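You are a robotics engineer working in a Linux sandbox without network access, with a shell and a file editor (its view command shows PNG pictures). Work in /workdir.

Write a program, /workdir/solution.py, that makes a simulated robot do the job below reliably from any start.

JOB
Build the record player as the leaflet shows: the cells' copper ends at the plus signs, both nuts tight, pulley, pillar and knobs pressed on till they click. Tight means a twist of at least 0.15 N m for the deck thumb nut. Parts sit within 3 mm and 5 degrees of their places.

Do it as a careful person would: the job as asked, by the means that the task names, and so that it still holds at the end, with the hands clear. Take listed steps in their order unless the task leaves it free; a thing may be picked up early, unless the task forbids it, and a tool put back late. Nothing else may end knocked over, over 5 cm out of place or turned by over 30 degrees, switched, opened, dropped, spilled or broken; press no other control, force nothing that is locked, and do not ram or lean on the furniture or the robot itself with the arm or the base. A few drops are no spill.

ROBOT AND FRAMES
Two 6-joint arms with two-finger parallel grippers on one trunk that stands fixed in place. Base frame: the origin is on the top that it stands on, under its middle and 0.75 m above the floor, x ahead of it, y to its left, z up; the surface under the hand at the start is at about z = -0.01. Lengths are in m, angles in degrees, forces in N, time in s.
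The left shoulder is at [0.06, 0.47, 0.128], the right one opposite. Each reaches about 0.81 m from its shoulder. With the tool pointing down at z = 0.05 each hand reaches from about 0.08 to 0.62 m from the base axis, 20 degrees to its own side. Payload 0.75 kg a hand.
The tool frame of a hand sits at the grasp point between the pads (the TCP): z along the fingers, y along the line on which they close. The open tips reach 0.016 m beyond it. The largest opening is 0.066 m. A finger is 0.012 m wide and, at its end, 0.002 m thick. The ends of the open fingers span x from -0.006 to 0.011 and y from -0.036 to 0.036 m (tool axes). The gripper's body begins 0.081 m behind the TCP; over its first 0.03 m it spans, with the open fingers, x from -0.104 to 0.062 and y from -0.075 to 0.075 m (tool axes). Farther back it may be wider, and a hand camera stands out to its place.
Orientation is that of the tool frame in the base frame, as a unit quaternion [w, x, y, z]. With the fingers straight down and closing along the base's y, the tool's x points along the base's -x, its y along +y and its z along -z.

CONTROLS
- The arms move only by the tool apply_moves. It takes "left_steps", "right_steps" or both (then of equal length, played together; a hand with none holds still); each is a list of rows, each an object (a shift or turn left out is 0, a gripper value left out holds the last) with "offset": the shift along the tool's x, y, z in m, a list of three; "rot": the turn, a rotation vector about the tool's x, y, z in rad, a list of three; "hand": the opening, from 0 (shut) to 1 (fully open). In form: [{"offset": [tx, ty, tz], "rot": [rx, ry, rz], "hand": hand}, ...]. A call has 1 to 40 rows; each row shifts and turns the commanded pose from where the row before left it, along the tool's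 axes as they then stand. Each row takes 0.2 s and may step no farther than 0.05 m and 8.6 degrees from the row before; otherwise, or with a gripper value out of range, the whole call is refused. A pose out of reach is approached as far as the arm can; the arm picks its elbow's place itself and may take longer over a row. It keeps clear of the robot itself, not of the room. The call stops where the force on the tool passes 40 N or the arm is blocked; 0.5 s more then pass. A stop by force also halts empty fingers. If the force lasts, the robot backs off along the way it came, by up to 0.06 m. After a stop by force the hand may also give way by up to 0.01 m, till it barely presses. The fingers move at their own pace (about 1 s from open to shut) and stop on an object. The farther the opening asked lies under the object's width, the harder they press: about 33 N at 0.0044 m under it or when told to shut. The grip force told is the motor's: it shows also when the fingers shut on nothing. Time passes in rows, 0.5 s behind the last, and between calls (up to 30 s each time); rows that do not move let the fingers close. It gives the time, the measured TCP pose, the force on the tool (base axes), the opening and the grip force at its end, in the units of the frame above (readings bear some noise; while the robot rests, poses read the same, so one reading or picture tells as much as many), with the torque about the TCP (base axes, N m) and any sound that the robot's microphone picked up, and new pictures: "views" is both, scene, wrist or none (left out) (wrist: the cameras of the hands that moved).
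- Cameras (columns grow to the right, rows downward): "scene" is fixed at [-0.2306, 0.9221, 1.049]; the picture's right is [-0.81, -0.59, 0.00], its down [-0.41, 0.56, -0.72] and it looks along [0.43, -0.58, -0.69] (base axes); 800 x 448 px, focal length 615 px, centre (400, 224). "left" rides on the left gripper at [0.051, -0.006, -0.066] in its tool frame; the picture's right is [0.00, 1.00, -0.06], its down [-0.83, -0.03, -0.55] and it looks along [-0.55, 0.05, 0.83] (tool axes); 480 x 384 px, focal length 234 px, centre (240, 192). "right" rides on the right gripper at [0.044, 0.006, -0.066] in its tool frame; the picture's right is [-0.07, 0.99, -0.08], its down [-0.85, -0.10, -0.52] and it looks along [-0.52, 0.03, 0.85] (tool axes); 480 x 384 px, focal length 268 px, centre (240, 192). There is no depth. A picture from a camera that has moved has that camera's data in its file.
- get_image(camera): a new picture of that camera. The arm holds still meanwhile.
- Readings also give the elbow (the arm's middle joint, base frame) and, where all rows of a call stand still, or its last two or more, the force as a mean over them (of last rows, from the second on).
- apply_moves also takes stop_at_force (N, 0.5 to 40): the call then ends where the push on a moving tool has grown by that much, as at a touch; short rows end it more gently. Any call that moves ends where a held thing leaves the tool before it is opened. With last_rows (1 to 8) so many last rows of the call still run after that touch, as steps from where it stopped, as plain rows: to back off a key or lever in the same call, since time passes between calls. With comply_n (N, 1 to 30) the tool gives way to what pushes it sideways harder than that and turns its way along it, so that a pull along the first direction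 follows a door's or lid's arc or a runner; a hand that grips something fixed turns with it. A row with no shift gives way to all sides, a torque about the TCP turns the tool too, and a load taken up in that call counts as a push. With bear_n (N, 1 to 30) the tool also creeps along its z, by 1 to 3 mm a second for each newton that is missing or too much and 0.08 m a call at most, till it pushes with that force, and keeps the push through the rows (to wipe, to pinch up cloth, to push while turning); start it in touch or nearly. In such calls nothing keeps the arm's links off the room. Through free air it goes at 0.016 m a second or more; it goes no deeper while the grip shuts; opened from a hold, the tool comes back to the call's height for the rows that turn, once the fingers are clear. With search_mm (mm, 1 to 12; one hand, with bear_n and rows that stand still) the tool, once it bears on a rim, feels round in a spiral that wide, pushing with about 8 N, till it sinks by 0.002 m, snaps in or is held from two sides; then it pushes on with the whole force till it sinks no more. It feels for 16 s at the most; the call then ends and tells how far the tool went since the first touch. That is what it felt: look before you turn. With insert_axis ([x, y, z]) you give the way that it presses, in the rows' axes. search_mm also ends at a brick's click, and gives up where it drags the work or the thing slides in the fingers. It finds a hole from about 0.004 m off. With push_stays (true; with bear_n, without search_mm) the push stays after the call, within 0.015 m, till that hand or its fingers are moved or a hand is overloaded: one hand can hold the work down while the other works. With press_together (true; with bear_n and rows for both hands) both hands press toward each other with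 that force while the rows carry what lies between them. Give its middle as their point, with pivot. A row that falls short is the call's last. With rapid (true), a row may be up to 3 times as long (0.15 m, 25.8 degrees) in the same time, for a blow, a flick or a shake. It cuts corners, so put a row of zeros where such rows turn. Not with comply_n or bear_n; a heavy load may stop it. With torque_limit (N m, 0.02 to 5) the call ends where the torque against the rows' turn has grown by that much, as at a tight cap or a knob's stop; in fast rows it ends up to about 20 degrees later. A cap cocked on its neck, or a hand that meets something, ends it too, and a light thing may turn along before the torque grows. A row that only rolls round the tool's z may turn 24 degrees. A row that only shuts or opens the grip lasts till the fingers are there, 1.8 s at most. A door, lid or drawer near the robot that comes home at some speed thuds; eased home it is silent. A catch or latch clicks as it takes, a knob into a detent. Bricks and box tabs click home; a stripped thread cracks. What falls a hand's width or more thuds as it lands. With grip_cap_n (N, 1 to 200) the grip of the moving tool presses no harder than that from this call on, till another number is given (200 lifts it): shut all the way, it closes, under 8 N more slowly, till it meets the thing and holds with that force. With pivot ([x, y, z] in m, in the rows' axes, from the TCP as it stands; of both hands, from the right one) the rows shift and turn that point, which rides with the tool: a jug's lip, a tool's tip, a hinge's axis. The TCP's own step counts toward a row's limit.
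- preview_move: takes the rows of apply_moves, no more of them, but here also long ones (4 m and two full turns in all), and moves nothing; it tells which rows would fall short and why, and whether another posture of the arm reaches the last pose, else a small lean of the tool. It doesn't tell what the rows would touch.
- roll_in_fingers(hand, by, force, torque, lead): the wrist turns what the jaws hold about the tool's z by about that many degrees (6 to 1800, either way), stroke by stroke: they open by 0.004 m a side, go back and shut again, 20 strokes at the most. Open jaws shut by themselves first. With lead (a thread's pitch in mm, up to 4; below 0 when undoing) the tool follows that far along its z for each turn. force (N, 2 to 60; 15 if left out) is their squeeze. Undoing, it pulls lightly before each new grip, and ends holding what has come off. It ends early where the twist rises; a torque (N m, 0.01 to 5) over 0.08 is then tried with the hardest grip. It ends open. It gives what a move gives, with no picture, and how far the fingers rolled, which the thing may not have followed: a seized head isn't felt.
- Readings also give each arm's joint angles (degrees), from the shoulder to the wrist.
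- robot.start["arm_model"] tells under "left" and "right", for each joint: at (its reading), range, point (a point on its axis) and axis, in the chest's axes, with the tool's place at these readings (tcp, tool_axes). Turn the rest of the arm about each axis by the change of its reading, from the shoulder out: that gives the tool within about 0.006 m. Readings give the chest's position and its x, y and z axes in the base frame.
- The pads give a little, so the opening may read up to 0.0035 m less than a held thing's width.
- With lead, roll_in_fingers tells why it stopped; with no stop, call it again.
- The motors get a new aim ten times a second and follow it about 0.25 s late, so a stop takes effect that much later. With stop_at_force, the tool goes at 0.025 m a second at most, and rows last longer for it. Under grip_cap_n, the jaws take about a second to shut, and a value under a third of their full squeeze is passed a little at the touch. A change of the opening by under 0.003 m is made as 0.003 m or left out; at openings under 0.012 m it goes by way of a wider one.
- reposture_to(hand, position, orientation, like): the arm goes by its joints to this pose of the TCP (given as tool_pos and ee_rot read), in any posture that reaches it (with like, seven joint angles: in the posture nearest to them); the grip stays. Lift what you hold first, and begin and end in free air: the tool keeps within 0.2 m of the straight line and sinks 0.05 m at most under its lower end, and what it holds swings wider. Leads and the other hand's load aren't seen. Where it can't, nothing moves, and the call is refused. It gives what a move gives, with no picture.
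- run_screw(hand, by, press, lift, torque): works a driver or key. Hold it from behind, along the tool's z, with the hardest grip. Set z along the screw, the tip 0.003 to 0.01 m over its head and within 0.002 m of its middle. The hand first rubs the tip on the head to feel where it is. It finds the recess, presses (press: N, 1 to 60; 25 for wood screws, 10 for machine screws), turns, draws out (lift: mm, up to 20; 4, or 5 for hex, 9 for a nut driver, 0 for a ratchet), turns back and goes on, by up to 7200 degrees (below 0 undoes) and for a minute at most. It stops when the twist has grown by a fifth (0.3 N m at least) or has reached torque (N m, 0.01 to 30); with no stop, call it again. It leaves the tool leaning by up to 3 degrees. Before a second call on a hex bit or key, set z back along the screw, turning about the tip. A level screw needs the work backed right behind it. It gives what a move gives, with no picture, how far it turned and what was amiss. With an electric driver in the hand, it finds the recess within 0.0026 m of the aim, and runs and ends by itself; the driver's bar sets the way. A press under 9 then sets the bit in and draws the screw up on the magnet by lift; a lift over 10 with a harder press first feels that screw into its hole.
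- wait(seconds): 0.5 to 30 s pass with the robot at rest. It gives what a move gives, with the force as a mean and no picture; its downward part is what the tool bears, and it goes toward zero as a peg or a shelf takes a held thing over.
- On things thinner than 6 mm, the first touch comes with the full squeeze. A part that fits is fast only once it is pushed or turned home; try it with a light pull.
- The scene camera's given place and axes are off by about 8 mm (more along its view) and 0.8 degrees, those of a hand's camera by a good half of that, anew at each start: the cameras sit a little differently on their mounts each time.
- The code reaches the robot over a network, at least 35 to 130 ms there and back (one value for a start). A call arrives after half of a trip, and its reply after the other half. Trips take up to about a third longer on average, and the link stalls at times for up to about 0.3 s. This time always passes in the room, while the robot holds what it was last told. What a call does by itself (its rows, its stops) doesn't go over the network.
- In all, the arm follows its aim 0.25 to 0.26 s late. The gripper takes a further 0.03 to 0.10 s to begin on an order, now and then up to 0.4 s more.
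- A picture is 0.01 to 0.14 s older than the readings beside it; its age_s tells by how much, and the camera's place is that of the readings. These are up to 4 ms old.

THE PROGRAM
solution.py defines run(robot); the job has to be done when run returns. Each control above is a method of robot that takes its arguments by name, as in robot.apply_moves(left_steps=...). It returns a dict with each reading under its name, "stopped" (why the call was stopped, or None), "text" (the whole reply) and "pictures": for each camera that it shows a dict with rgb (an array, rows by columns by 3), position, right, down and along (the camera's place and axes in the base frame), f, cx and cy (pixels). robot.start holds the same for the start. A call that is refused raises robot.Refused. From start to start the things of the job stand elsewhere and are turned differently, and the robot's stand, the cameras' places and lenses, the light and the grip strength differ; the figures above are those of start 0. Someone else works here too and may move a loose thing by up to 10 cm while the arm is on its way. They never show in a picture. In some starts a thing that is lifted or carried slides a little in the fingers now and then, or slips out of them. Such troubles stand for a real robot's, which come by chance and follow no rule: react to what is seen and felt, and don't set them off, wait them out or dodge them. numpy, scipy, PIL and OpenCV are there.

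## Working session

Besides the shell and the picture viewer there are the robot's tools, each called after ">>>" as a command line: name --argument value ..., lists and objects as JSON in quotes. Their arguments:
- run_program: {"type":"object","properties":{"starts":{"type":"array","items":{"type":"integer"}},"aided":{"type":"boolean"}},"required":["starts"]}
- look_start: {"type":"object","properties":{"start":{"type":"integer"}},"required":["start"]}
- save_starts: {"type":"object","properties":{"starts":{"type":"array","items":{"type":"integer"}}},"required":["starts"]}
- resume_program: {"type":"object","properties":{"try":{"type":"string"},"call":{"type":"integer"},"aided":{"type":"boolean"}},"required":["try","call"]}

Start 0 reads:
t: 0.0
left_tool_pos: [0.336, 0.1053, 0.2205]
left_ee_rot: [-0.008, 0.003, 1.0, 0.009]
left_ft_force: [-0.5, -0.9, -0.7]
left_ft_torque: [0.0, 0.0, -0.02]
left_grip_width: 0.066
left_grip_force: 0.1
left_joint angles: [52.8, 21.2, 0.0, 62.4, 0.1, 97.8, 52.4]
left_elbow: [0.1588, 0.3389, 0.3859]
right_tool_pos: [0.3662, -0.1993, 0.2217]
right_ee_rot: [-0.009, -0.003, 1.0, -0.007]
right_ft_force: [-0.2, 0.7, -0.7]
right_ft_torque: [0.01, -0.04, -0.01]
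right_grip_width: 0.066
right_grip_force: 0.1
right_joint angles: [41.4, 10.5, 0.0, 77.8, 0.1, 93.0, 41.1]
right_elbow: [0.1451, -0.395, 0.4121]
chest position: [-0.0, 0.0002, 0.1282]
chest axes: [[1.0, -0.0001, 0.0], [0.0001, 1.0, 0.0], [0.0, 0.0, 1.0]]
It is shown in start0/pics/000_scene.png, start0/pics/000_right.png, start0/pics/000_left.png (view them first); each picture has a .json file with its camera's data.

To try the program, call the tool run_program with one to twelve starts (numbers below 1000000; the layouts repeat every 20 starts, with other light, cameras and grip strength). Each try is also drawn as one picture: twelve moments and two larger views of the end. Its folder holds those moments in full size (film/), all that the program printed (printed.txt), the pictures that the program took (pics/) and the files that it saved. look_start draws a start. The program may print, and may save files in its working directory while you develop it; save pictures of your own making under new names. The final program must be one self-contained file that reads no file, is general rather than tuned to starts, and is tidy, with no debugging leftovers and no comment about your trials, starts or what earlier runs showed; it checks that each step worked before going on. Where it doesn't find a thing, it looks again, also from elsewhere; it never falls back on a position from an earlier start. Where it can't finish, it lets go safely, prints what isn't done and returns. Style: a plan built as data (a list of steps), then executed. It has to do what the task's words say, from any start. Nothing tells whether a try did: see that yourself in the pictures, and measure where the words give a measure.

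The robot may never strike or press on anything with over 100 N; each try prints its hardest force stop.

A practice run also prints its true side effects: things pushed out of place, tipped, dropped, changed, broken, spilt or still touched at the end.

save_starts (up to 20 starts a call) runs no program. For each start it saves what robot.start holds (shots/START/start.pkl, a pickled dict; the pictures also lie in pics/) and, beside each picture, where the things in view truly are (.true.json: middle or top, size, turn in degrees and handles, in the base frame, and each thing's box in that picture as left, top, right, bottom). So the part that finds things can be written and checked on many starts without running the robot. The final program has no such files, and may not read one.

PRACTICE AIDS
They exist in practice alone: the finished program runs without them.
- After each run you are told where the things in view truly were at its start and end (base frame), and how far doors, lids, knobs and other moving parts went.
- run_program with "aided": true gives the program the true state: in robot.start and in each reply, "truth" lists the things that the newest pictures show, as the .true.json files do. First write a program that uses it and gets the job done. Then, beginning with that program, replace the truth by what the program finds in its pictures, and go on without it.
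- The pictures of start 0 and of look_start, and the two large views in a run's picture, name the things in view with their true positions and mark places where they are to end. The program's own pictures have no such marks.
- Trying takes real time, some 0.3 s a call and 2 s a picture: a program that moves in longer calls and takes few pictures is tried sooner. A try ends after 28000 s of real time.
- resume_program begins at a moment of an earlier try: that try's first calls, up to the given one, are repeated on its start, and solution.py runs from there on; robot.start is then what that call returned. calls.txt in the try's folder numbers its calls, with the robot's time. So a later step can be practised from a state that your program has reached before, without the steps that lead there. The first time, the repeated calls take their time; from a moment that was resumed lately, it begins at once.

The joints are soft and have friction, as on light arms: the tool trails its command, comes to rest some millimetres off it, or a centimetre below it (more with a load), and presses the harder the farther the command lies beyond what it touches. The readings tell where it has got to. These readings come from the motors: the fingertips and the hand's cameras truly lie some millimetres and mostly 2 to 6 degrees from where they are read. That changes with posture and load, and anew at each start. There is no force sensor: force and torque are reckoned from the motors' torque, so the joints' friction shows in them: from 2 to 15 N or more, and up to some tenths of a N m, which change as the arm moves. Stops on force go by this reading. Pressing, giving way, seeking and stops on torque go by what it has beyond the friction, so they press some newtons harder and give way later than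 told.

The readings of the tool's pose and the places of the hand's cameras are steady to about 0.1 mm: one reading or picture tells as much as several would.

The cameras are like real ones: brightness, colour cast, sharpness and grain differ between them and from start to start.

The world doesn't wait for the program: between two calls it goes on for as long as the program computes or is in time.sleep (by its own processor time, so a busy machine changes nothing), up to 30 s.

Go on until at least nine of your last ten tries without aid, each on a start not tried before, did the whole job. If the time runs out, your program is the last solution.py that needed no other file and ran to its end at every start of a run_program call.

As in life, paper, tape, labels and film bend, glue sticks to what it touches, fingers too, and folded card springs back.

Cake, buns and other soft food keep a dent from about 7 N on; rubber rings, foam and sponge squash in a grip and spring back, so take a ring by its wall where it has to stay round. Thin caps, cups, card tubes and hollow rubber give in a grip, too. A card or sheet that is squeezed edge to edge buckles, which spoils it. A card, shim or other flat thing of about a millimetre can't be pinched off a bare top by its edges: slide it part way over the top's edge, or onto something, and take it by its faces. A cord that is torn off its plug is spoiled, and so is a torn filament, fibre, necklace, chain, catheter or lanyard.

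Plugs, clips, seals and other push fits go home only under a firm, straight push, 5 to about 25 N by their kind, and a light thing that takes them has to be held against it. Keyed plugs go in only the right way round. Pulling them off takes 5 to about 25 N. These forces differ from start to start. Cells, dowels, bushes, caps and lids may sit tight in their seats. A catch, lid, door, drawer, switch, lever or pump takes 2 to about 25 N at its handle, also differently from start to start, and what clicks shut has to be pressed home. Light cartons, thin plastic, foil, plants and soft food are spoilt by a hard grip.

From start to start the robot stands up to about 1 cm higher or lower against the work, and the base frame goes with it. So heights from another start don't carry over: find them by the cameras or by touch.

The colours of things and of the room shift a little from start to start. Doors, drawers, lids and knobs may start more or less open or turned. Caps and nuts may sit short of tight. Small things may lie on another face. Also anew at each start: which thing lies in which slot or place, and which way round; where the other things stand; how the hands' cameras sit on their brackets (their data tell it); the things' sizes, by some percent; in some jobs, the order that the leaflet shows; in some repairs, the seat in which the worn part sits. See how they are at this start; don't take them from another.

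```bash
cd /workdir; ls -laR . | head -50; cat start0/pics/*.json; nproc; free -g; python3 -c "import sys, numpy, scipy, cv2; print(sys.version, numpy.__version__, scipy.__version__, cv2.__version__)"
```

```text
.:
total 16
drwxr-xr-x  4 agent agent 4096 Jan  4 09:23 .
drwxr-xr-x 22 root  root  4096 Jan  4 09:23 ..
drwxr-xr-x  2 agent agent 4096 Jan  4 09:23 pics
drwxr-xr-x  3 agent agent 4096 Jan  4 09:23 start0

./pics:
total 8
drwxr-xr-x 2 agent agent 4096 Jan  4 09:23 .
drwxr-xr-x 4 agent agent 4096 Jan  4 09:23 ..

./start0:
total 12
drwxr-xr-x 3 agent agent 4096 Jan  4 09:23 .
drwxr-xr-x 4 agent agent 4096 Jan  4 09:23 ..
drwxr-xr-x 2 agent agent 4096 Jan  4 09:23 pics

./start0/pics:
total 1064
drwxr-xr-x 2 agent agent   4096 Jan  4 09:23 .
drwxr-xr-x 3 agent agent   4096 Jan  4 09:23 ..
-rw-r--r-- 1 agent agent    195 Jan  1  1970 000_left.json
-rw-r--r-- 1 agent agent 296545 Jan  1  1970 000_left.png
-rw-r--r-- 1 agent agent    199 Jan  1  1970 000_right.json
-rw-r--r-- 1 agent agent 235384 Jan  1  1970 000_right.png
-rw-r--r-- 1 agent agent    197 Jan  1  1970 000_scene.json
-rw-r--r-- 1 agent agent 529284 Jan  1  1970 000_scene.png
{"position": [0.2852, 0.0992, 0.287], "right": [0.0091, 0.9969, 0.078], "down": [0.8421, -0.0497, 0.537], "along": [0.5393, 0.0608, -0.8399], "f": 234.5, "cx": 240.0, "cy": 192.0, "age_s": 0.113}{"position": [0.3224, -0.1935, 0.2882], "right": [0.0672, 0.9953, 0.0697], "down": [0.8591, -0.0933, 0.5032], "along": [0.5073, 0.0261, -0.8614], "f": 267.6, "cx": 240.0, "cy": 192.0, "age_s": 0.136}{"position": [-0.2306, 0.9221, 1.049], "right": [-0.8051, -0.5931, 0.0], "down": [-0.4093, 0.5555, -0.7238], "along": [0.4293, -0.5827, -0.69], "f": 615.4, "cx": 400.0, "cy": 224.0, "age_s": 0.133}2
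               total        used        free      shared  buff/cache   available
Mem:               3           0           3           0           0           3
Swap:              0           0           0
3.13.15 (main, Aug  5 2026, 12:25:43) [GCC 15.3.0] 2.3.5 1.16.1 4.12.0
```

View /workdir/start0/pics/000_scene.png

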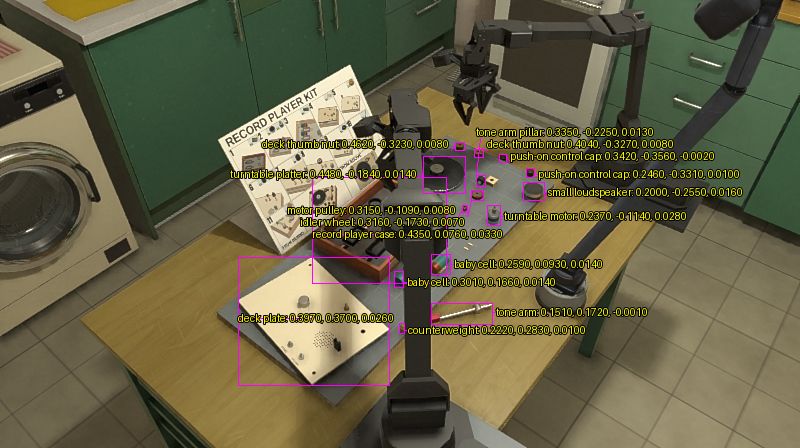

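View /workdir/start0/pics/000_right.png

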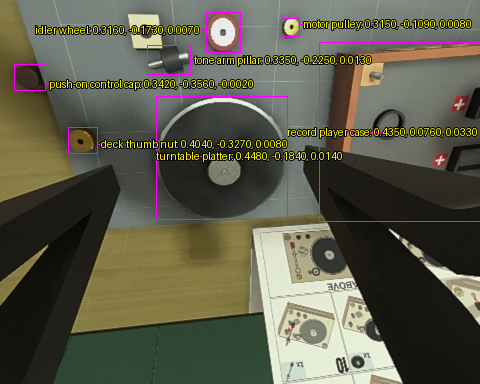

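View /workdir/start0/pics/000_left.png

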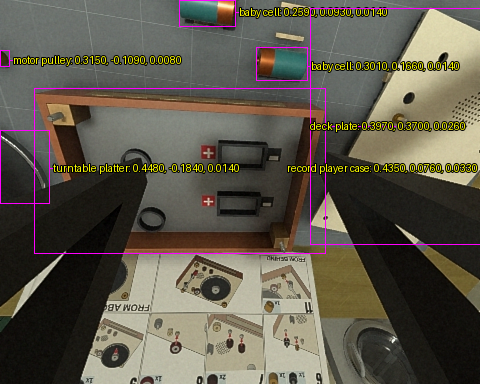

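>>> save_starts --starts '[0,1,2,3,4,5,6,7,8,9,10,11,12,13,14,15,16,17,18,19]'

```text
shots/0: start.pkl, pics/000_scene.true.json, pics/000_right.true.json, pics/000_left.true.json
shots/1: start.pkl, pics/000_scene.true.json, pics/000_right.true.json, pics/000_left.true.json
shots/2: start.pkl, pics/000_scene.true.json, pics/000_right.true.json, pics/000_left.true.json
shots/3: start.pkl, pics/000_scene.true.json, pics/000_right.true.json, pics/000_left.true.json
shots/4: start.pkl, pics/000_scene.true.json, pics/000_right.true.json, pics/000_left.true.json
shots/5: start.pkl, pics/000_scene.true.json, pics/000_right.true.json, pics/000_left.true.json
shots/6: start.pkl, pics/000_scene.true.json, pics/000_right.true.json, pics/000_left.true.json
shots/7: start.pkl, pics/000_scene.true.json, pics/000_right.true.json, pics/000_left.true.json
shots/8: start.pkl, pics/000_scene.true.json, pics/000_right.true.json, pics/000_left.true.json
shots/9: start.pkl, pics/000_scene.true.json, pics/000_right.true.json, pics/000_left.true.json
shots/10: start.pkl, pics/000_scene.true.json, pics/000_right.true.json, pics/000_left.true.json
shots/11: start.pkl, pics/000_scene.true.json, pics/000_right.true.json, pics/000_left.true.json
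shots/12: start.pkl, pics/000_scene.true.json, pics/000_right.true.json, pics/000_left.true.json
shots/13: start.pkl, pics/000_scene.true.json, pics/000_right.true.json, pics/000_left.true.json
shots/14: start.pkl, pics/000_scene.true.json, pics/000_right.true.json, pics/000_left.true.json
shots/15: start.pkl, pics/000_scene.true.json, pics/000_right.true.json, pics/000_left.true.json
shots/16: start.pkl, pics/000_scene.true.json, pics/000_right.true.json, pics/000_left.true.json
shots/17: start.pkl, pics/000_scene.true.json, pics/000_right.true.json, pics/000_left.true.json
shots/18: start.pkl, pics/000_scene.true.json, pics/000_right.true.json, pics/000_left.true.json
shots/19: start.pkl, pics/000_scene.true.json, pics/000_right.true.json, pics/000_left.true.json
```

>>> look_start --start 1

```text
t: 0.0
left_tool_pos: [0.3462, 0.0656, 0.2195]
left_ee_rot: [-0.008, 0.004, 1.0, 0.011]
left_ft_force: [-0.8, 0.8, -1.4]
left_ft_torque: [-0.02, -0.04, 0.0]
left_grip_width: 0.066
left_grip_force: 0.0
left_joint angles: [54.7, 31.7, 0.0, 45.4, 0.0, 104.4, 54.3]
left_elbow: [0.1801, 0.3001, 0.352]
right_tool_pos: [0.337, -0.2466, 0.2222]
right_ee_rot: [-0.009, -0.002, 1.0, -0.006]
right_ft_force: [-1.1, -0.5, -0.4]
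right_ft_torque: [-0.01, -0.04, -0.04]
right_grip_width: 0.066
right_grip_force: 0.1
right_joint angles: [38.8, 0.1, 0.0, 91.0, 0.1, 90.1, 38.6]
right_elbow: [0.1071, -0.432, 0.4281]
chest position: [0.0002, -0.0, 0.128]
chest axes: [[1.0, -0.0001, 0.0], [0.0001, 1.0, 0.0], [0.0, 0.0, 1.0]]
pictures: runs/002_start1/pics/000_scene.png, runs/002_start1/pics/000_right.png, runs/002_start1/pics/000_left.png
```

```bash
cd /workdir; ls -R shots/0 runs; cat shots/0/pics/000_scene.true.json; echo; python3 -c "
import pickle
d=pickle.load(open('shots/0/start.pkl','rb'))
for k,v in d.items():
    if k!='pictures': print(k, repr(v)[:3000])
    else:
        for c,p in v.items(): print(c,{a:(b if a!='rgb' else b.shape) for a,b in p.items()})
"
```

```text
runs:
002_start1

runs/002_start1:
pics

runs/002_start1/pics:
000_left.json
000_left.png
000_right.json
000_right.png
000_scene.json
000_scene.png

shots/0:
pics
start.pkl

shots/0/pics:
000_left.json
000_left.png
000_left.true.json
000_right.json
000_right.png
000_right.true.json
000_scene.json
000_scene.png
000_scene.true.json
{"time_s": 0.0, "things": [{"name": "record player case", "centre": [0.435, 0.076, 0.033], "size": [0.272, 0.194, 0.061], "yaw": -90.0, "tilt": 0, "foot_top_z": [0.002, 0.063], "box": [312, 177, 446, 283]}, {"name": "turntable motor", "centre": [0.237, -0.114, 0.028], "size": [0.029, 0.029, 0.051], "yaw": -93.0, "tilt": 0, "foot_top_z": [0.002, 0.053], "box": [487, 205, 500, 225]}, {"name": "small loudspeaker", "centre": [0.2, -0.255, 0.016], "size": [0.05, 0.05, 0.027], "yaw": -124.0, "tilt": 0, "foot_top_z": [0.002, 0.029], "box": [523, 182, 544, 200]}, {"name": "baby cell", "centre": [0.301, 0.166, 0.014], "size": [0.048, 0.025, 0.025], "yaw": -93.0, "tilt": 11, "foot_top_z": [0.0, 0.029], "box": [394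, 271, 403, 287]}, {"name": "baby cell", "centre": [0.259, 0.093, 0.014], "size": [0.048, 0.025, 0.025], "yaw": 87.0, "tilt": 11, "foot_top_z": [0.0, 0.029], "box": [431, 254, 450, 274]}, {"name": "deck plate", "centre": [0.397, 0.37, 0.026], "size": [0.272, 0.194, 0.033], "yaw": 167.0, "tilt": 0, "foot_top_z": [0.01, 0.043], "box": [238, 257, 389, 385]}, {"name": "idler wheel", "centre": [0.316, -0.173, 0.007], "size": [0.031, 0.031, 0.01], "yaw": -93.0, "tilt": 0, "foot_top_z": [0.002, 0.012], "box": [471, 190, 483, 200]}, {"name": "turntable platter", "centre": [0.448, -0.184, 0.014], "size": [0.151, 0.151, 0.024], "yaw": 166.0, "tilt": 0, "foot_top_z": [0.002, 0.026], "box": [423, 156, 465, 193]}, {"name": "tone arm", "centre": [0.151, 0.172, -0.001], "size": [0.017, 0.144, 0.017], "yaw": -128.0, "tilt": 90, "foot_top_z": [-0.011, 0.008], "box": [431, 303, 492, 324]}, {"name": "counterweight", "centre": [0.222, 0.283, 0.01], "size": [0.017, 0.014, 0.017], "yaw": 93.0, "tilt": 23, "foot_top_z": [-0.001, 0.022], "box": [399, 323, 404, 333]}, {"name": "deck thumb nut", "centre": [0.404, -0.327, 0.008], "size": [0.024, 0.024, 0.012], "yaw": 165.0, "tilt": 0, "foot_top_z": [0.002, 0.014], "box": [474, 149, 483, 157]}, {"name": "deck thumb nut", "centre": [0.462, -0.323, 0.008], "size": [0.024, 0.024, 0.012], "yaw": 124.0, "tilt": 0, "foot_top_z": [0.002, 0.014], "box": [455, 142, 464, 150]}, {"name": "motor pulley", "centre": [0.315, -0.109, 0.008], "size": [0.014, 0.014, 0.012], "yaw": -93.0, "tilt": 0, "foot_top_z": [0.002, 0.014], "box": [462, 205, 467, 212]}, {"name": "tone arm pillar", "centre": [0.335, -0.225, 0.013], "size": [0.021, 0.021, 0.039], "yaw": -171.0, "tilt": 90, "foot_top_z": [0.001, 0.024], "box": [476, 175, 485, 186]}, {"name": "push-on control cap",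 "centre": [0.246, -0.331, 0.01], "size": [0.021, 0.021, 0.016], "yaw": -50.0, "tilt": 0, "foot_top_z": [0.002, 0.018], "box": [526, 168, 534, 177]}, {"name": "push-on control cap", "centre": [0.342, -0.356, -0.002], "size": [0.021, 0.021, 0.016], "yaw": -175.0, "tilt": 0, "foot_top_z": [-0.01, 0.006], "box": [499, 154, 506, 162]}]}
stopped None
text 't: 0.0\nleft_tool_pos: [0.336, 0.1053, 0.2205]\nleft_ee_rot: [-0.008, 0.003, 1.0, 0.009]\nleft_ft_force: [-0.5, -0.9, -0.7]\nleft_ft_torque: [0.0, 0.0, -0.02]\nleft_grip_width: 0.066\nleft_grip_force: 0.1\nleft_joint angles: [52.8, 21.2, 0.0, 62.4, 0.1, 97.8, 52.4]\nleft_elbow: [0.1588, 0.3389, 0.3859]\nright_tool_pos: [0.3662, -0.1993, 0.2217]\nright_ee_rot: [-0.009, -0.003, 1.0, -0.007]\nright_ft_force: [-0.2, 0.7, -0.7]\nright_ft_torque: [0.01, -0.04, -0.01]\nright_grip_width: 0.066\nright_grip_force: 0.1\nright_joint angles: [41.4, 10.5, 0.0, 77.8, 0.1, 93.0, 41.1]\nright_elbow: [0.1451, -0.395, 0.4121]\nchest position: [-0.0, 0.0002, 0.1282]\nchest axes: [[1.0, -0.0001, 0.0], [0.0001, 1.0, 0.0], [0.0, 0.0, 1.0]]'
t 0.0
left_tool_pos [0.336, 0.1053, 0.2205]
left_ee_rot [-0.008, 0.003, 1.0, 0.009]
left_ft_force [-0.5, -0.9, -0.7]
left_ft_torque [0.0, 0.0, -0.02]
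left_grip_width 0.066
left_grip_force 0.1
left_joint angles [52.8, 21.2, 0.0, 62.4, 0.1, 97.8, 52.4]
left_elbow [0.1588, 0.3389, 0.3859]
right_tool_pos [0.3662, -0.1993, 0.2217]
right_ee_rot [-0.009, -0.003, 1.0, -0.007]
right_ft_force [-0.2, 0.7, -0.7]
right_ft_torque [0.01, -0.04, -0.01]
right_grip_width 0.066
right_grip_force 0.1
right_joint angles [41.4, 10.5, 0.0, 77.8, 0.1, 93.0, 41.1]
right_elbow [0.1451, -0.395, 0.4121]
chest position [-0.0, 0.0002, 0.1282]
chest axes [[1.0, -0.0001, 0.0], [0.0001, 1.0, 0.0], [0.0, 0.0, 1.0]]
scene {'position': array([-0.2306,  0.9221,  1.049 ]), 'right': array([-0.8051, -0.5931,  0.    ]), 'down': array([-0.4093,  0.5555, -0.7238]), 'along': array([ 0.4293, -0.5827, -0.69  ]), 'f': 615.4, 'cx': 400.0, 'cy': 224.0, 'age_s': 0.133, 'rgb': (448, 800, 3)}
right {'position': array([ 0.3224, -0.1935,  0.2882]), 'right': array([0.0672, 0.9953, 0.0697]), 'down': array([ 0.8591, -0.0933,  0.5032]), 'along': array([ 0.5073,  0.0261, -0.8614]), 'f': 267.6, 'cx': 240.0, 'cy': 192.0, 'age_s': 0.136, 'rgb': (384, 480, 3)}
left {'position': array([0.2852, 0.0992, 0.287 ]), 'right': array([0.0091, 0.9969, 0.078 ]), 'down': array([ 0.8421, -0.0497,  0.537 ]), 'along': array([ 0.5393,  0.0608, -0.8399]), 'f': 234.5, 'cx': 240.0, 'cy': 192.0, 'age_s': 0.113, 'rgb': (384, 480, 3)}
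arm_model {'left': {'at': [52.81, 21.17, 0.0, 62.36, 0.12, 97.85, 52.4], 'range': [[-175.0, 175.0], [-104.0, 70.0], [0.0, 0.0], [2.0, 178.0], [-175.0, 175.0], [-105.0, 126.0], [-175.0, 175.0]], 'point': [[0.06, 0.47, -0.048], [0.06, 0.47, 0.0], [0.06, 0.47, 0.0], [0.1591, 0.3394, 0.2583], [0.2792, 0.1811, 0.2808], [0.3393, 0.102, 0.2921], [0.3376, 0.1039, 0.1873]], 'axis': [[0.0, 0.0, -1.0], [0.7966, 0.6045, 0.0], [0.0, 0.0, 0.0], [0.7966, 0.6045, 0.0], [-0.6006, 0.7916, -0.1126], [0.7968, 0.6043, -0.002], [0.0161, -0.018, 0.9997]], 'slides': [False, False, False, False, False, False, False], 'tcp': [0.3361, 0.1056, 0.0924], 'tool_axes': [[-0.9999, 0.0064, 0.0155], [0.0067, 0.9998, 0.0179], [-0.0154, 0.018, -0.9997]]}, 'right': {'at': [41.45, 10.48, 0.0, 77.77, 0.08, 93.02, 41.09], 'range': [[-175.0, 175.0], [-104.0, 70.0], [0.0, 0.0], [2.0, 178.0], [-175.0, 175.0], [-105.0, 126.0], [-175.0, 175.0]], 'point': [[0.06, -0.47, -0.048], [0.06, -0.47, 0.0], [0.06, -0.47, 0.0], [0.1448, -0.3951, 0.2842], [0.2947, -0.2628, 0.2903], [0.3696, -0.1966, 0.2934], [0.3677, -0.1981, 0.1886]], 'axis': [[0.0, 0.0, 1.0], [-0.6619, 0.7496, 0.0], [0.0, 0.0, 0.0], [-0.6619, 0.7496, 0.0], [0.7492, 0.6616, 0.0305], [-0.6619, 0.7496, 0.0014], [-0.0176, -0.0137, -0.9998]], 'slides': [False, False, False, False, False, False, False], 'tcp': [0.3661, -0.1994, 0.0937], 'tool_axes': [[-0.9998, -0.0053, 0.0168], [-0.0055, 0.9999, -0.0136], [-0.0168, -0.0137, -0.9998]]}}
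```

View /workdir/runs/002_start1/pics/000_scene.png

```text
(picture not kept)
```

```bash
cd /workdir; mkdir -p tmp; cat > tmp/mont.py <<'E'
import sys, cv2, numpy as np
def mont(ims, cols, out, scale=1.0):
    ims=[cv2.imread(i) if isinstance(i,str) else i for i in ims]
    if scale!=1: ims=[cv2.resize(i,None,fx=scale,fy=scale,interpolation=cv2.INTER_AREA if scale<1 else cv2.INTER_CUBIC) for i in ims]
    h=max(i.shape[0] for i in ims); w=max(i.shape[1] for i in ims)
    rows=(len(ims)+cols-1)//cols
    M=np.zeros((rows*h,cols*w,3),np.uint8)
    for k,i in enumerate(ims):
        r,c=divmod(k,cols); M[r*h:r*h+i.shape[0],c*w:c*w+i.shape[1]]=i
    cv2.imwrite(out,M)
if __name__=='__main__':
    mont(sys.argv[4:],int(sys.argv[2]),sys.argv[1],float(sys.argv[3]))
E
python3 tmp/mont.py tmp/a.png 3 0.8 shots/{2,3,4,5,6,7,8,9,10}/pics/000_scene.png
python3 - <<'E'
import json,pickle,collections
R=collections.defaultdict(list)
for s in range(20):
    seen={}
    for c in ['scene','left','right']:
        for t in json.load(open(f'shots/{s}/pics/000_{c}.true.json'))['things']:
            seen[(t['name'],tuple(t['centre']))]=t
    for t in seen.values(): R[t['name']].append((s,t))
    d=pickle.load(open(f'shots/{s}/start.pkl','rb'))
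    print(s,len(seen),d['pictures']['scene']['position'],[d['pictures'][c]['f'] for c in ['scene','left','right']],d['left_tool_pos'],d['right_tool_pos'])
for n in ['record player case','deck plate','baby cell','tone arm','counterweight','tone arm pillar']:
    print(n)
    for s,t in R[n]: print(' ',s,t['centre'],t['size'],t['yaw'],t['tilt'],t['foot_top_z'],{k:v for k,v in t.items() if k not in('name','centre','size','yaw','tilt','foot_top_z','box')} or '')
print(R.keys())
E
```

```text
0 16 [-0.2306  0.9221  1.049 ] [615.4, 234.5, 267.6] [0.336, 0.1053, 0.2205] [0.3662, -0.1993, 0.2217]
1 16 [-0.5029 -0.4539  0.632 ] [590.0, 270.3, 242.5] [0.3462, 0.0656, 0.2195] [0.337, -0.2466, 0.2222]
2 16 [-0.0271  0.4746  0.9516] [615.4, 230.3, 278.2] [0.2885, 0.0061, 0.2314] [0.3106, -0.2811, 0.3322]
3 16 [0.0782 0.586  0.9617] [615.4, 260.7, 221.3] [0.3476, 0.056, 0.2244] [0.2935, -0.1973, 0.2693]
4 16 [-0.1211  0.4405  0.9317] [615.4, 245.7, 231.6] [0.2865, 0.0277, 0.2263] [0.3764, -0.3753, 0.2866]
5 16 [-0.1749  0.4062  0.9364] [615.4, 271.8, 237.8] [0.2871, 0.0016, 0.2215] [0.3517, -0.3062, 0.2864]
6 16 [ 0.0912 -0.1619  1.1251] [502.2, 268.2, 254.4] [0.286, 0.0258, 0.2286] [0.3558, -0.3503, 0.271]
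7 16 [ 0.1447 -0.641   0.9429] [523.3, 265.1, 236.6] [0.3384, 0.097, 0.2213] [0.3115, -0.1664, 0.2227]
8 16 [-0.2221  0.4784  0.8167] [615.4, 256.0, 227.5] [0.2876, 0.0034, 0.2271] [0.3959, -0.3878, 0.273]
9 16 [-0.3977 -0.3522  0.8366] [525.8, 224.7, 226.9] [0.2873, 0.0093, 0.2271] [0.3121, -0.2785, 0.2501]
10 16 [-0.0998 -0.576   0.9312] [550.1, 252.2, 264.4] [0.2866, 0.0166, 0.2226] [0.3511, -0.34, 0.2958]
11 16 [-0.4186 -0.5138  0.6381] [607.3, 237.3, 231.7] [0.3379, 0.0994, 0.2219] [0.291, -0.2011, 0.3045]
12 16 [-0.0086  0.7221  0.7606] [615.4, 235.7, 271.0] [0.346, 0.068, 0.225] [0.336, -0.2483, 0.2532]
13 16 [-0.4031  0.5195  0.745 ] [615.4, 273.4, 272.3] [0.3962, 0.4686, 0.2858] [0.3101, -0.2809, 0.2932]
14 16 [-0.3671 -0.3495  0.9053] [615.4, 241.4, 273.2] [0.347, 0.0619, 0.2445] [0.3683, -0.3746, 0.2538]
15 16 [-0.0192  0.6065  0.8166] [615.4, 265.1, 273.2] [0.3493, 0.0459, 0.2211] [0.3167, -0.3163, 0.2983]
16 16 [0.005  0.7305 0.8179] [615.4, 271.2, 272.6] [0.342, 0.0824, 0.2238] [0.2947, -0.1958, 0.2852]
17 16 [-0.599   0.6982  0.8667] [615.4, 228.7, 264.3] [0.2874, 0.003, 0.226] [0.4198, -0.3359, 0.2278]
18 16 [-0.0776  0.4057  0.9604] [615.4, 245.4, 221.5] [0.3426, 0.0821, 0.2264] [0.2951, -0.1948, 0.3083]
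19 16 [-0.2317  0.8617  1.0501] [615.4, 232.3, 229.5] [0.3492, 0.0413, 0.2242] [0.3037, -0.1815, 0.2865]
record player case
  0 [0.435, 0.076, 0.033] [0.272, 0.194, 0.061] -90.0 0 [0.002, 0.063] 
  1 [0.36, -0.003, 0.032] [0.267, 0.19, 0.06] -101.0 0 [0.002, 0.062] 
  2 [0.424, -0.004, 0.04] [0.276, 0.197, 0.062] -89.0 0 [0.009, 0.071] 
  3 [0.391, 0.032, 0.037] [0.268, 0.191, 0.06] -81.0 0 [0.007, 0.067] 
  4 [0.426, 0.004, 0.039] [0.265, 0.189, 0.06] -94.0 0 [0.009, 0.069] 
  5 [0.439, -0.031, 0.034] [0.271, 0.193, 0.061] -86.0 0 [0.004, 0.065] 
  6 [0.426, -0.029, 0.041] [0.264, 0.188, 0.059] -80.0 0 [0.011, 0.071] 
  7 [0.43, 0.057, 0.033] [0.261, 0.186, 0.059] -79.0 0 [0.003, 0.062] 
  8 [0.406, -0.044, 0.04] [0.276, 0.197, 0.062] -83.0 0 [0.009, 0.071] 
  9 [0.37, -0.013, 0.04] [0.266, 0.19, 0.06] -105.0 0 [0.01, 0.07] 
  10 [0.422, 0.003, 0.036] [0.275, 0.197, 0.062] -86.0 0 [0.005, 0.067] 
  11 [0.41, 0.043, 0.034] [0.274, 0.195, 0.062] -96.0 0 [0.003, 0.065] 
  12 [0.416, 0.002, 0.037] [0.263, 0.188, 0.059] -92.0 0 [0.007, 0.066] 
  13 [0.407, -0.019, 0.042] [0.275, 0.197, 0.062] -79.0 0 [0.011, 0.073] 
  14 [0.327, 0.038, 0.036] [0.277, 0.198, 0.062] -104.0 0 [0.005, 0.068] 
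  15 [0.433, -0.011, 0.034] [0.272, 0.194, 0.061] -91.0 0 [0.003, 0.064] 
  16 [0.402, 0.003, 0.037] [0.274, 0.196, 0.062] -105.0 0 [0.006, 0.068] 
  17 [0.417, -0.015, 0.039] [0.275, 0.196, 0.062] -84.0 0 [0.008, 0.07] 
  18 [0.461, -0.015, 0.038] [0.276, 0.197, 0.062] 103.0 0 [0.007, 0.069] 
  19 [0.437, 0.02, 0.037] [0.276, 0.197, 0.062] -96.0 0 [0.006, 0.068] 
deck plate
  0 [0.397, 0.37, 0.026] [0.272, 0.194, 0.033] 167.0 0 [0.01, 0.043] 
  1 [0.377, 0.273, 0.026] [0.267, 0.19, 0.032] 168.0 0 [0.01, 0.042] 
  2 [0.359, 0.279, 0.034] [0.276, 0.197, 0.033] 180.0 0 [0.017, 0.05] 
  3 [0.35, 0.303, 0.03] [0.268, 0.191, 0.033] -174.0 0 [0.014, 0.047] 
  4 [0.372, 0.315, 0.033] [0.265, 0.189, 0.032] 4.0 0 [0.017, 0.049] 
  5 [0.374, 0.268, 0.028] [0.271, 0.193, 0.033] -179.0 0 [0.012, 0.045] 
  6 [0.322, 0.242, 0.035] [0.264, 0.188, 0.032] -167.0 0 [0.019, 0.051] 
  7 [0.361, 0.298, 0.027] [0.261, 0.186, 0.032] -175.0 0 [0.011, 0.043] 
  8 [0.326, 0.221, 0.033] [0.276, 0.197, 0.033] -170.0 0 [0.017, 0.05] 
  9 [0.392, 0.294, 0.034] [0.266, 0.19, 0.032] 165.0 0 [0.018, 0.05] 
  10 [0.351, 0.292, 0.03] [0.275, 0.197, 0.033] -174.0 0 [0.013, 0.046] 
  11 [0.396, 0.318, 0.028] [0.274, 0.195, 0.033] 172.0 0 [0.011, 0.044] 
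  12 [0.378, 0.287, 0.031] [0.263, 0.188, 0.032] -177.0 0 [0.015, 0.047] 
  13 [0.281, 0.251, 0.036] [0.275, 0.197, 0.033] -165.0 0 [0.019, 0.053] 
  14 [0.36, 0.309, 0.03] [0.277, 0.198, 0.034] 176.0 0 [0.013, 0.047] 
  15 [0.371, 0.292, 0.027] [0.272, 0.194, 0.033] -179.0 0 [0.011, 0.044] 
  16 [0.382, 0.325, 0.03] [0.274, 0.196, 0.033] 165.0 0 [0.014, 0.047] 
  17 [0.334, 0.262, 0.033] [0.275, 0.196, 0.033] -174.0 0 [0.016, 0.049] 
  18 [0.358, 0.284, 0.031] [0.276, 0.197, 0.034] -174.0 0 [0.015, 0.048] 
  19 [0.362, 0.317, 0.03] [0.276, 0.197, 0.034] -178.0 0 [0.014, 0.047] 
baby cell
  0 [0.301, 0.166, 0.014] [0.048, 0.025, 0.025] -93.0 11 [0.0, 0.029] 
  0 [0.259, 0.093, 0.014] [0.048, 0.025, 0.025] 87.0 11 [0.0, 0.029] 
  1 [0.136, 0.177, 0.003] [0.048, 0.025, 0.025] -40.0 0 [-0.009, 0.015] 
  1 [0.128, 0.102, 0.003] [0.048, 0.025, 0.025] 74.0 0 [-0.009, 0.015] 
  2 [0.228, 0.137, 0.022] [0.049, 0.026, 0.026] 2.0 11 [0.007, 0.037] 
  2 [0.154, 0.075, 0.016] [0.049, 0.026, 0.026] 7.0 19 [-0.005, 0.037] 
  3 [0.101, 0.108, 0.007] [0.048, 0.025, 0.025] -62.0 0 [-0.005, 0.02] 
  3 [0.206, 0.056, 0.019] [0.048, 0.025, 0.025] 88.0 11 [0.004, 0.033] 
  4 [0.248, 0.12, 0.021] [0.047, 0.025, 0.025] 89.0 11 [0.007, 0.036] 
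  4 [0.248, 0.04, 0.021] [0.047, 0.025, 0.025] 89.0 11 [0.007, 0.036] 
  5 [0.147, 0.095, 0.005] [0.048, 0.025, 0.025] -145.0 112 [-0.011, 0.021] 
  5 [0.256, -0.013, 0.016] [0.048, 0.025, 0.025] 91.0 11 [0.002, 0.031] 
  6 [0.104, 0.151, 0.012] [0.047, 0.025, 0.025] 49.0 12 [-0.002, 0.027] 
  6 [0.211, -0.055, 0.023] [0.047, 0.025, 0.025] -70.0 11 [0.009, 0.038] 
  7 [0.17, 0.164, 0.004] [0.047, 0.024, 0.024] 2.0 0 [-0.008, 0.016] 
  7 [0.163, 0.042, 0.004] [0.047, 0.024, 0.024] -7.0 0 [-0.008, 0.016] 
  8 [0.173, 0.073, 0.021] [0.049, 0.026, 0.026] -133.0 11 [0.006, 0.036] 
  8 [0.212, -0.003, 0.022] [0.049, 0.026, 0.026] 48.0 26 [0.005, 0.039] 
  9 [0.194, 0.133, 0.022] [0.048, 0.025, 0.025] -78.0 0 [0.01, 0.035] 
  9 [0.108, 0.073, 0.011] [0.048, 0.025, 0.025] 109.0 0 [-0.001, 0.023] 
  10 [0.268, 0.138, 0.018] [0.049, 0.026, 0.026] 115.0 0 [0.005, 0.031] 
  10 [0.152, 0.048, 0.006] [0.049, 0.026, 0.026] 127.0 0 [-0.007, 0.019] 
  11 [0.147, 0.124, 0.004] [0.049, 0.025, 0.025] 138.0 129 [-0.014, 0.022] 
  11 [0.148, 0.075, 0.004] [0.049, 0.025, 0.025] 61.0 56 [-0.013, 0.022] 
  12 [0.166, 0.143, 0.008] [0.047, 0.024, 0.024] -85.0 0 [-0.004, 0.02] 
  12 [0.201, 0.028, 0.019] [0.047, 0.024, 0.024] 22.0 11 [0.005, 0.034] 
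  13 [0.242, 0.027, 0.024] [0.049, 0.026, 0.026] -152.0 8 [0.01, 0.038] 
  13 [0.232, -0.039, 0.024] [0.049, 0.026, 0.026] 101.0 11 [0.009, 0.039] 
  14 [0.047, 0.19, 0.006] [0.049, 0.026, 0.026] 63.0 55 [-0.012, 0.024] 
  14 [0.16, 0.096, 0.018] [0.049, 0.026, 0.026] 76.0 11 [0.003, 0.033] 
  15 [0.298, 0.059, 0.015] [0.049, 0.025, 0.025] 93.0 11 [0.001, 0.03] 
  15 [0.247, 0.023, 0.015] [0.049, 0.025, 0.025] 91.0 11 [0.001, 0.03] 
  16 [0.253, 0.202, 0.019] [0.049, 0.025, 0.025] 165.0 0 [0.006, 0.031] 
  16 [0.12, 0.113, 0.007] [0.049, 0.025, 0.025] -41.0 0 [-0.006, 0.02] 
  17 [0.178, 0.06, 0.021] [0.049, 0.025, 0.025] -171.0 11 [0.006, 0.036] 
  17 [0.17, -0.052, 0.016] [0.049, 0.025, 0.025] 179.0 19 [-0.004, 0.037] 
  18 [0.256, 0.132, 0.019] [0.049, 0.026, 0.026] -91.0 11 [0.004, 0.034] 
  18 [0.188, -0.004, 0.014] [0.049, 0.026, 0.026] 14.0 21 [-0.008, 0.036] 
  19 [0.156, 0.102, 0.007] [0.049, 0.026, 0.026] 103.0 0 [-0.006, 0.019] 
  19 [0.202, 0.031, 0.018] [0.049, 0.026, 0.026] -91.0 0 [0.006, 0.031] 
tone arm
  0 [0.151, 0.172, -0.001] [0.017, 0.144, 0.017] -128.0 90 [-0.011, 0.008] 
  1 [0.238, 0.007, 0.011] [0.017, 0.141, 0.017] 167.0 0 [0.002, 0.019] 
  2 [0.279, -0.021, 0.018] [0.018, 0.146, 0.018] 180.0 0 [0.009, 0.027] 
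  3 [0.248, 0.025, 0.015] [0.017, 0.142, 0.017] 178.0 0 [0.007, 0.024] 
  4 [0.175, 0.105, 0.006] [0.017, 0.14, 0.017] 4.0 0 [-0.002, 0.015] 
  5 [0.3, -0.042, 0.013] [0.017, 0.143, 0.017] -179.0 0 [0.004, 0.021] 
  6 [0.306, -0.065, 0.02] [0.017, 0.139, 0.017] -170.0 0 [0.011, 0.028] 
  7 [0.313, 0.003, 0.012] [0.017, 0.138, 0.017] -173.0 0 [0.003, 0.02] 
  8 [0.277, -0.074, 0.018] [0.018, 0.146, 0.018] -173.0 0 [0.009, 0.027] 
  9 [0.244, 0.012, 0.019] [0.017, 0.141, 0.017] 167.0 0 [0.01, 0.027] 
  10 [0.292, -0.022, 0.014] [0.018, 0.146, 0.018] -176.0 0 [0.005, 0.023] 
  11 [0.278, 0.033, 0.012] [0.018, 0.145, 0.018] 172.0 0 [0.003, 0.021] 
  12 [0.291, -0.007, 0.016] [0.017, 0.139, 0.017] 178.0 0 [0.007, 0.024] 
  13 [0.147, 0.032, 0.014] [0.018, 0.145, 0.018] 41.0 7 [-0.004, 0.032] 
  14 [0.196, 0.056, 0.014] [0.018, 0.146, 0.018] 166.0 0 [0.005, 0.023] 
  15 [0.145, 0.04, 0.003] [0.018, 0.144, 0.018] -138.0 2 [-0.009, 0.015] 
  16 [0.264, 0.035, 0.015] [0.018, 0.145, 0.018] 170.0 0 [0.006, 0.023] 
  17 [0.289, -0.044, 0.017] [0.018, 0.145, 0.018] -174.0 0 [0.008, 0.026] 
  18 [0.313, -0.024, 0.016] [0.018, 0.146, 0.018] -174.0 0 [0.007, 0.025] 
  19 [0.293, 0.013, 0.015] [0.018, 0.146, 0.018] -178.0 0 [0.006, 0.023] 
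counterweight
  0 [0.222, 0.283, 0.01] [0.017, 0.014, 0.017] 93.0 23 [-0.001, 0.022] 
  1 [0.32, 0.167, 0.011] [0.017, 0.013, 0.017] 167.0 0 [0.002, 0.019] 
  2 [0.187, 0.021, 0.017] [0.018, 0.014, 0.018] 30.0 23 [0.006, 0.029] 
  3 [0.137, 0.107, 0.002] [0.017, 0.013, 0.017] -116.0 90 [-0.005, 0.008] 
  4 [0.233, -0.054, 0.017] [0.017, 0.013, 0.017] -91.0 7 [0.008, 0.027] 
  5 [0.157, -0.021, 0.001] [0.017, 0.014, 0.017] -141.0 0 [-0.008, 0.01] 
  6 [0.166, -0.079, 0.008] [0.017, 0.013, 0.017] -30.0 0 [0.0, 0.017] 
  7 [0.21, 0.111, 0.012] [0.017, 0.013, 0.017] 143.0 0 [0.003, 0.02] 
  8 [0.134, -0.045, 0.006] [0.018, 0.014, 0.018] 1.0 0 [-0.003, 0.015] 
  9 [0.201, 0.021, 0.019] [0.017, 0.013, 0.017] 36.0 0 [0.01, 0.027] 
  10 [0.212, 0.016, 0.014] [0.018, 0.014, 0.018] -157.0 0 [0.005, 0.023] 
  11 [0.291, 0.149, 0.012] [0.018, 0.014, 0.018] 17.0 23 [0.0, 0.023] 
  12 [0.146, 0.065, 0.004] [0.017, 0.013, 0.017] -36.0 0 [-0.004, 0.013] 
  13 [0.128, -0.089, 0.008] [0.018, 0.014, 0.018] 119.0 0 [-0.001, 0.017] 
  14 [0.121, 0.005, 0.014] [0.018, 0.014, 0.018] -104.0 7 [0.004, 0.024] 
  15 [0.234, -0.073, 0.012] [0.018, 0.014, 0.018] -89.0 7 [0.002, 0.022] 
  16 [0.186, 0.075, 0.015] [0.018, 0.014, 0.018] 161.0 0 [0.006, 0.023] 
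  17 [0.127, -0.006, 0.005] [0.018, 0.014, 0.018] 67.0 0 [-0.004, 0.014] 
  18 [0.179, 0.126, 0.004] [0.018, 0.014, 0.018] 175.0 0 [-0.005, 0.013] 
  19 [0.293, 0.144, 0.015] [0.018, 0.014, 0.018] 82.0 0 [0.006, 0.023] 
tone arm pillar
  0 [0.335, -0.225, 0.013] [0.021, 0.021, 0.039] -171.0 90 [0.001, 0.024] 
  1 [0.224, -0.289, 0.021] [0.021, 0.021, 0.038] -172.0 0 [0.002, 0.04] 
  2 [0.348, -0.293, 0.02] [0.022, 0.022, 0.039] 31.0 90 [0.005, 0.035] 
  3 [0.265, -0.272, 0.029] [0.021, 0.021, 0.038] 108.0 0 [0.009, 0.048] 
  4 [0.316, -0.282, 0.031] [0.021, 0.021, 0.038] 18.0 0 [0.012, 0.05] 
  5 [0.333, -0.341, 0.026] [0.021, 0.021, 0.039] -89.0 0 [0.007, 0.046] 
  6 [0.386, -0.348, 0.033] [0.021, 0.021, 0.038] -80.0 0 [0.014, 0.052] 
  7 [0.375, -0.252, 0.022] [0.02, 0.02, 0.037] 153.0 0 [0.003, 0.041] 
  8 [0.343, -0.374, 0.032] [0.022, 0.022, 0.039] -160.0 0 [0.012, 0.051] 
  9 [0.204, -0.281, 0.032] [0.021, 0.021, 0.038] -103.0 0 [0.013, 0.051] 
  10 [0.346, -0.324, 0.028] [0.022, 0.022, 0.039] 161.0 0 [0.008, 0.047] 
  11 [0.293, -0.263, 0.023] [0.021, 0.021, 0.039] 153.0 0 [0.003, 0.043] 
  12 [0.282, -0.291, 0.026] [0.021, 0.021, 0.038] -160.0 0 [0.007, 0.045] 
  13 [0.392, -0.334, 0.031] [0.022, 0.022, 0.039] 83.0 0 [0.011, 0.051] 
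  14 [0.154, -0.223, 0.025] [0.022, 0.022, 0.04] -78.0 0 [0.005, 0.045] 
  15 [0.351, -0.296, 0.014] [0.021, 0.021, 0.039] -117.0 90 [0.001, 0.026] 
  16 [0.264, -0.263, 0.019] [0.022, 0.022, 0.039] -10.0 78 [0.004, 0.033] 
  17 [0.324, -0.343, 0.028] [0.022, 0.022, 0.039] -127.0 0 [0.008, 0.047] 
  18 [0.369, -0.3, 0.026] [0.022, 0.022, 0.039] 152.0 0 [0.007, 0.046] 
  19 [0.345, -0.263, 0.018] [0.022, 0.022, 0.039] 83.0 81 [0.004, 0.032] 
dict_keys(['record player case', 'turntable motor', 'small loudspeaker', 'baby cell', 'deck plate', 'idler wheel', 'turntable platter', 'tone arm', 'counterweight', 'deck thumb nut', 'motor pulley', 'tone arm pillar', 'push-on control cap', 'grey project board'])
```

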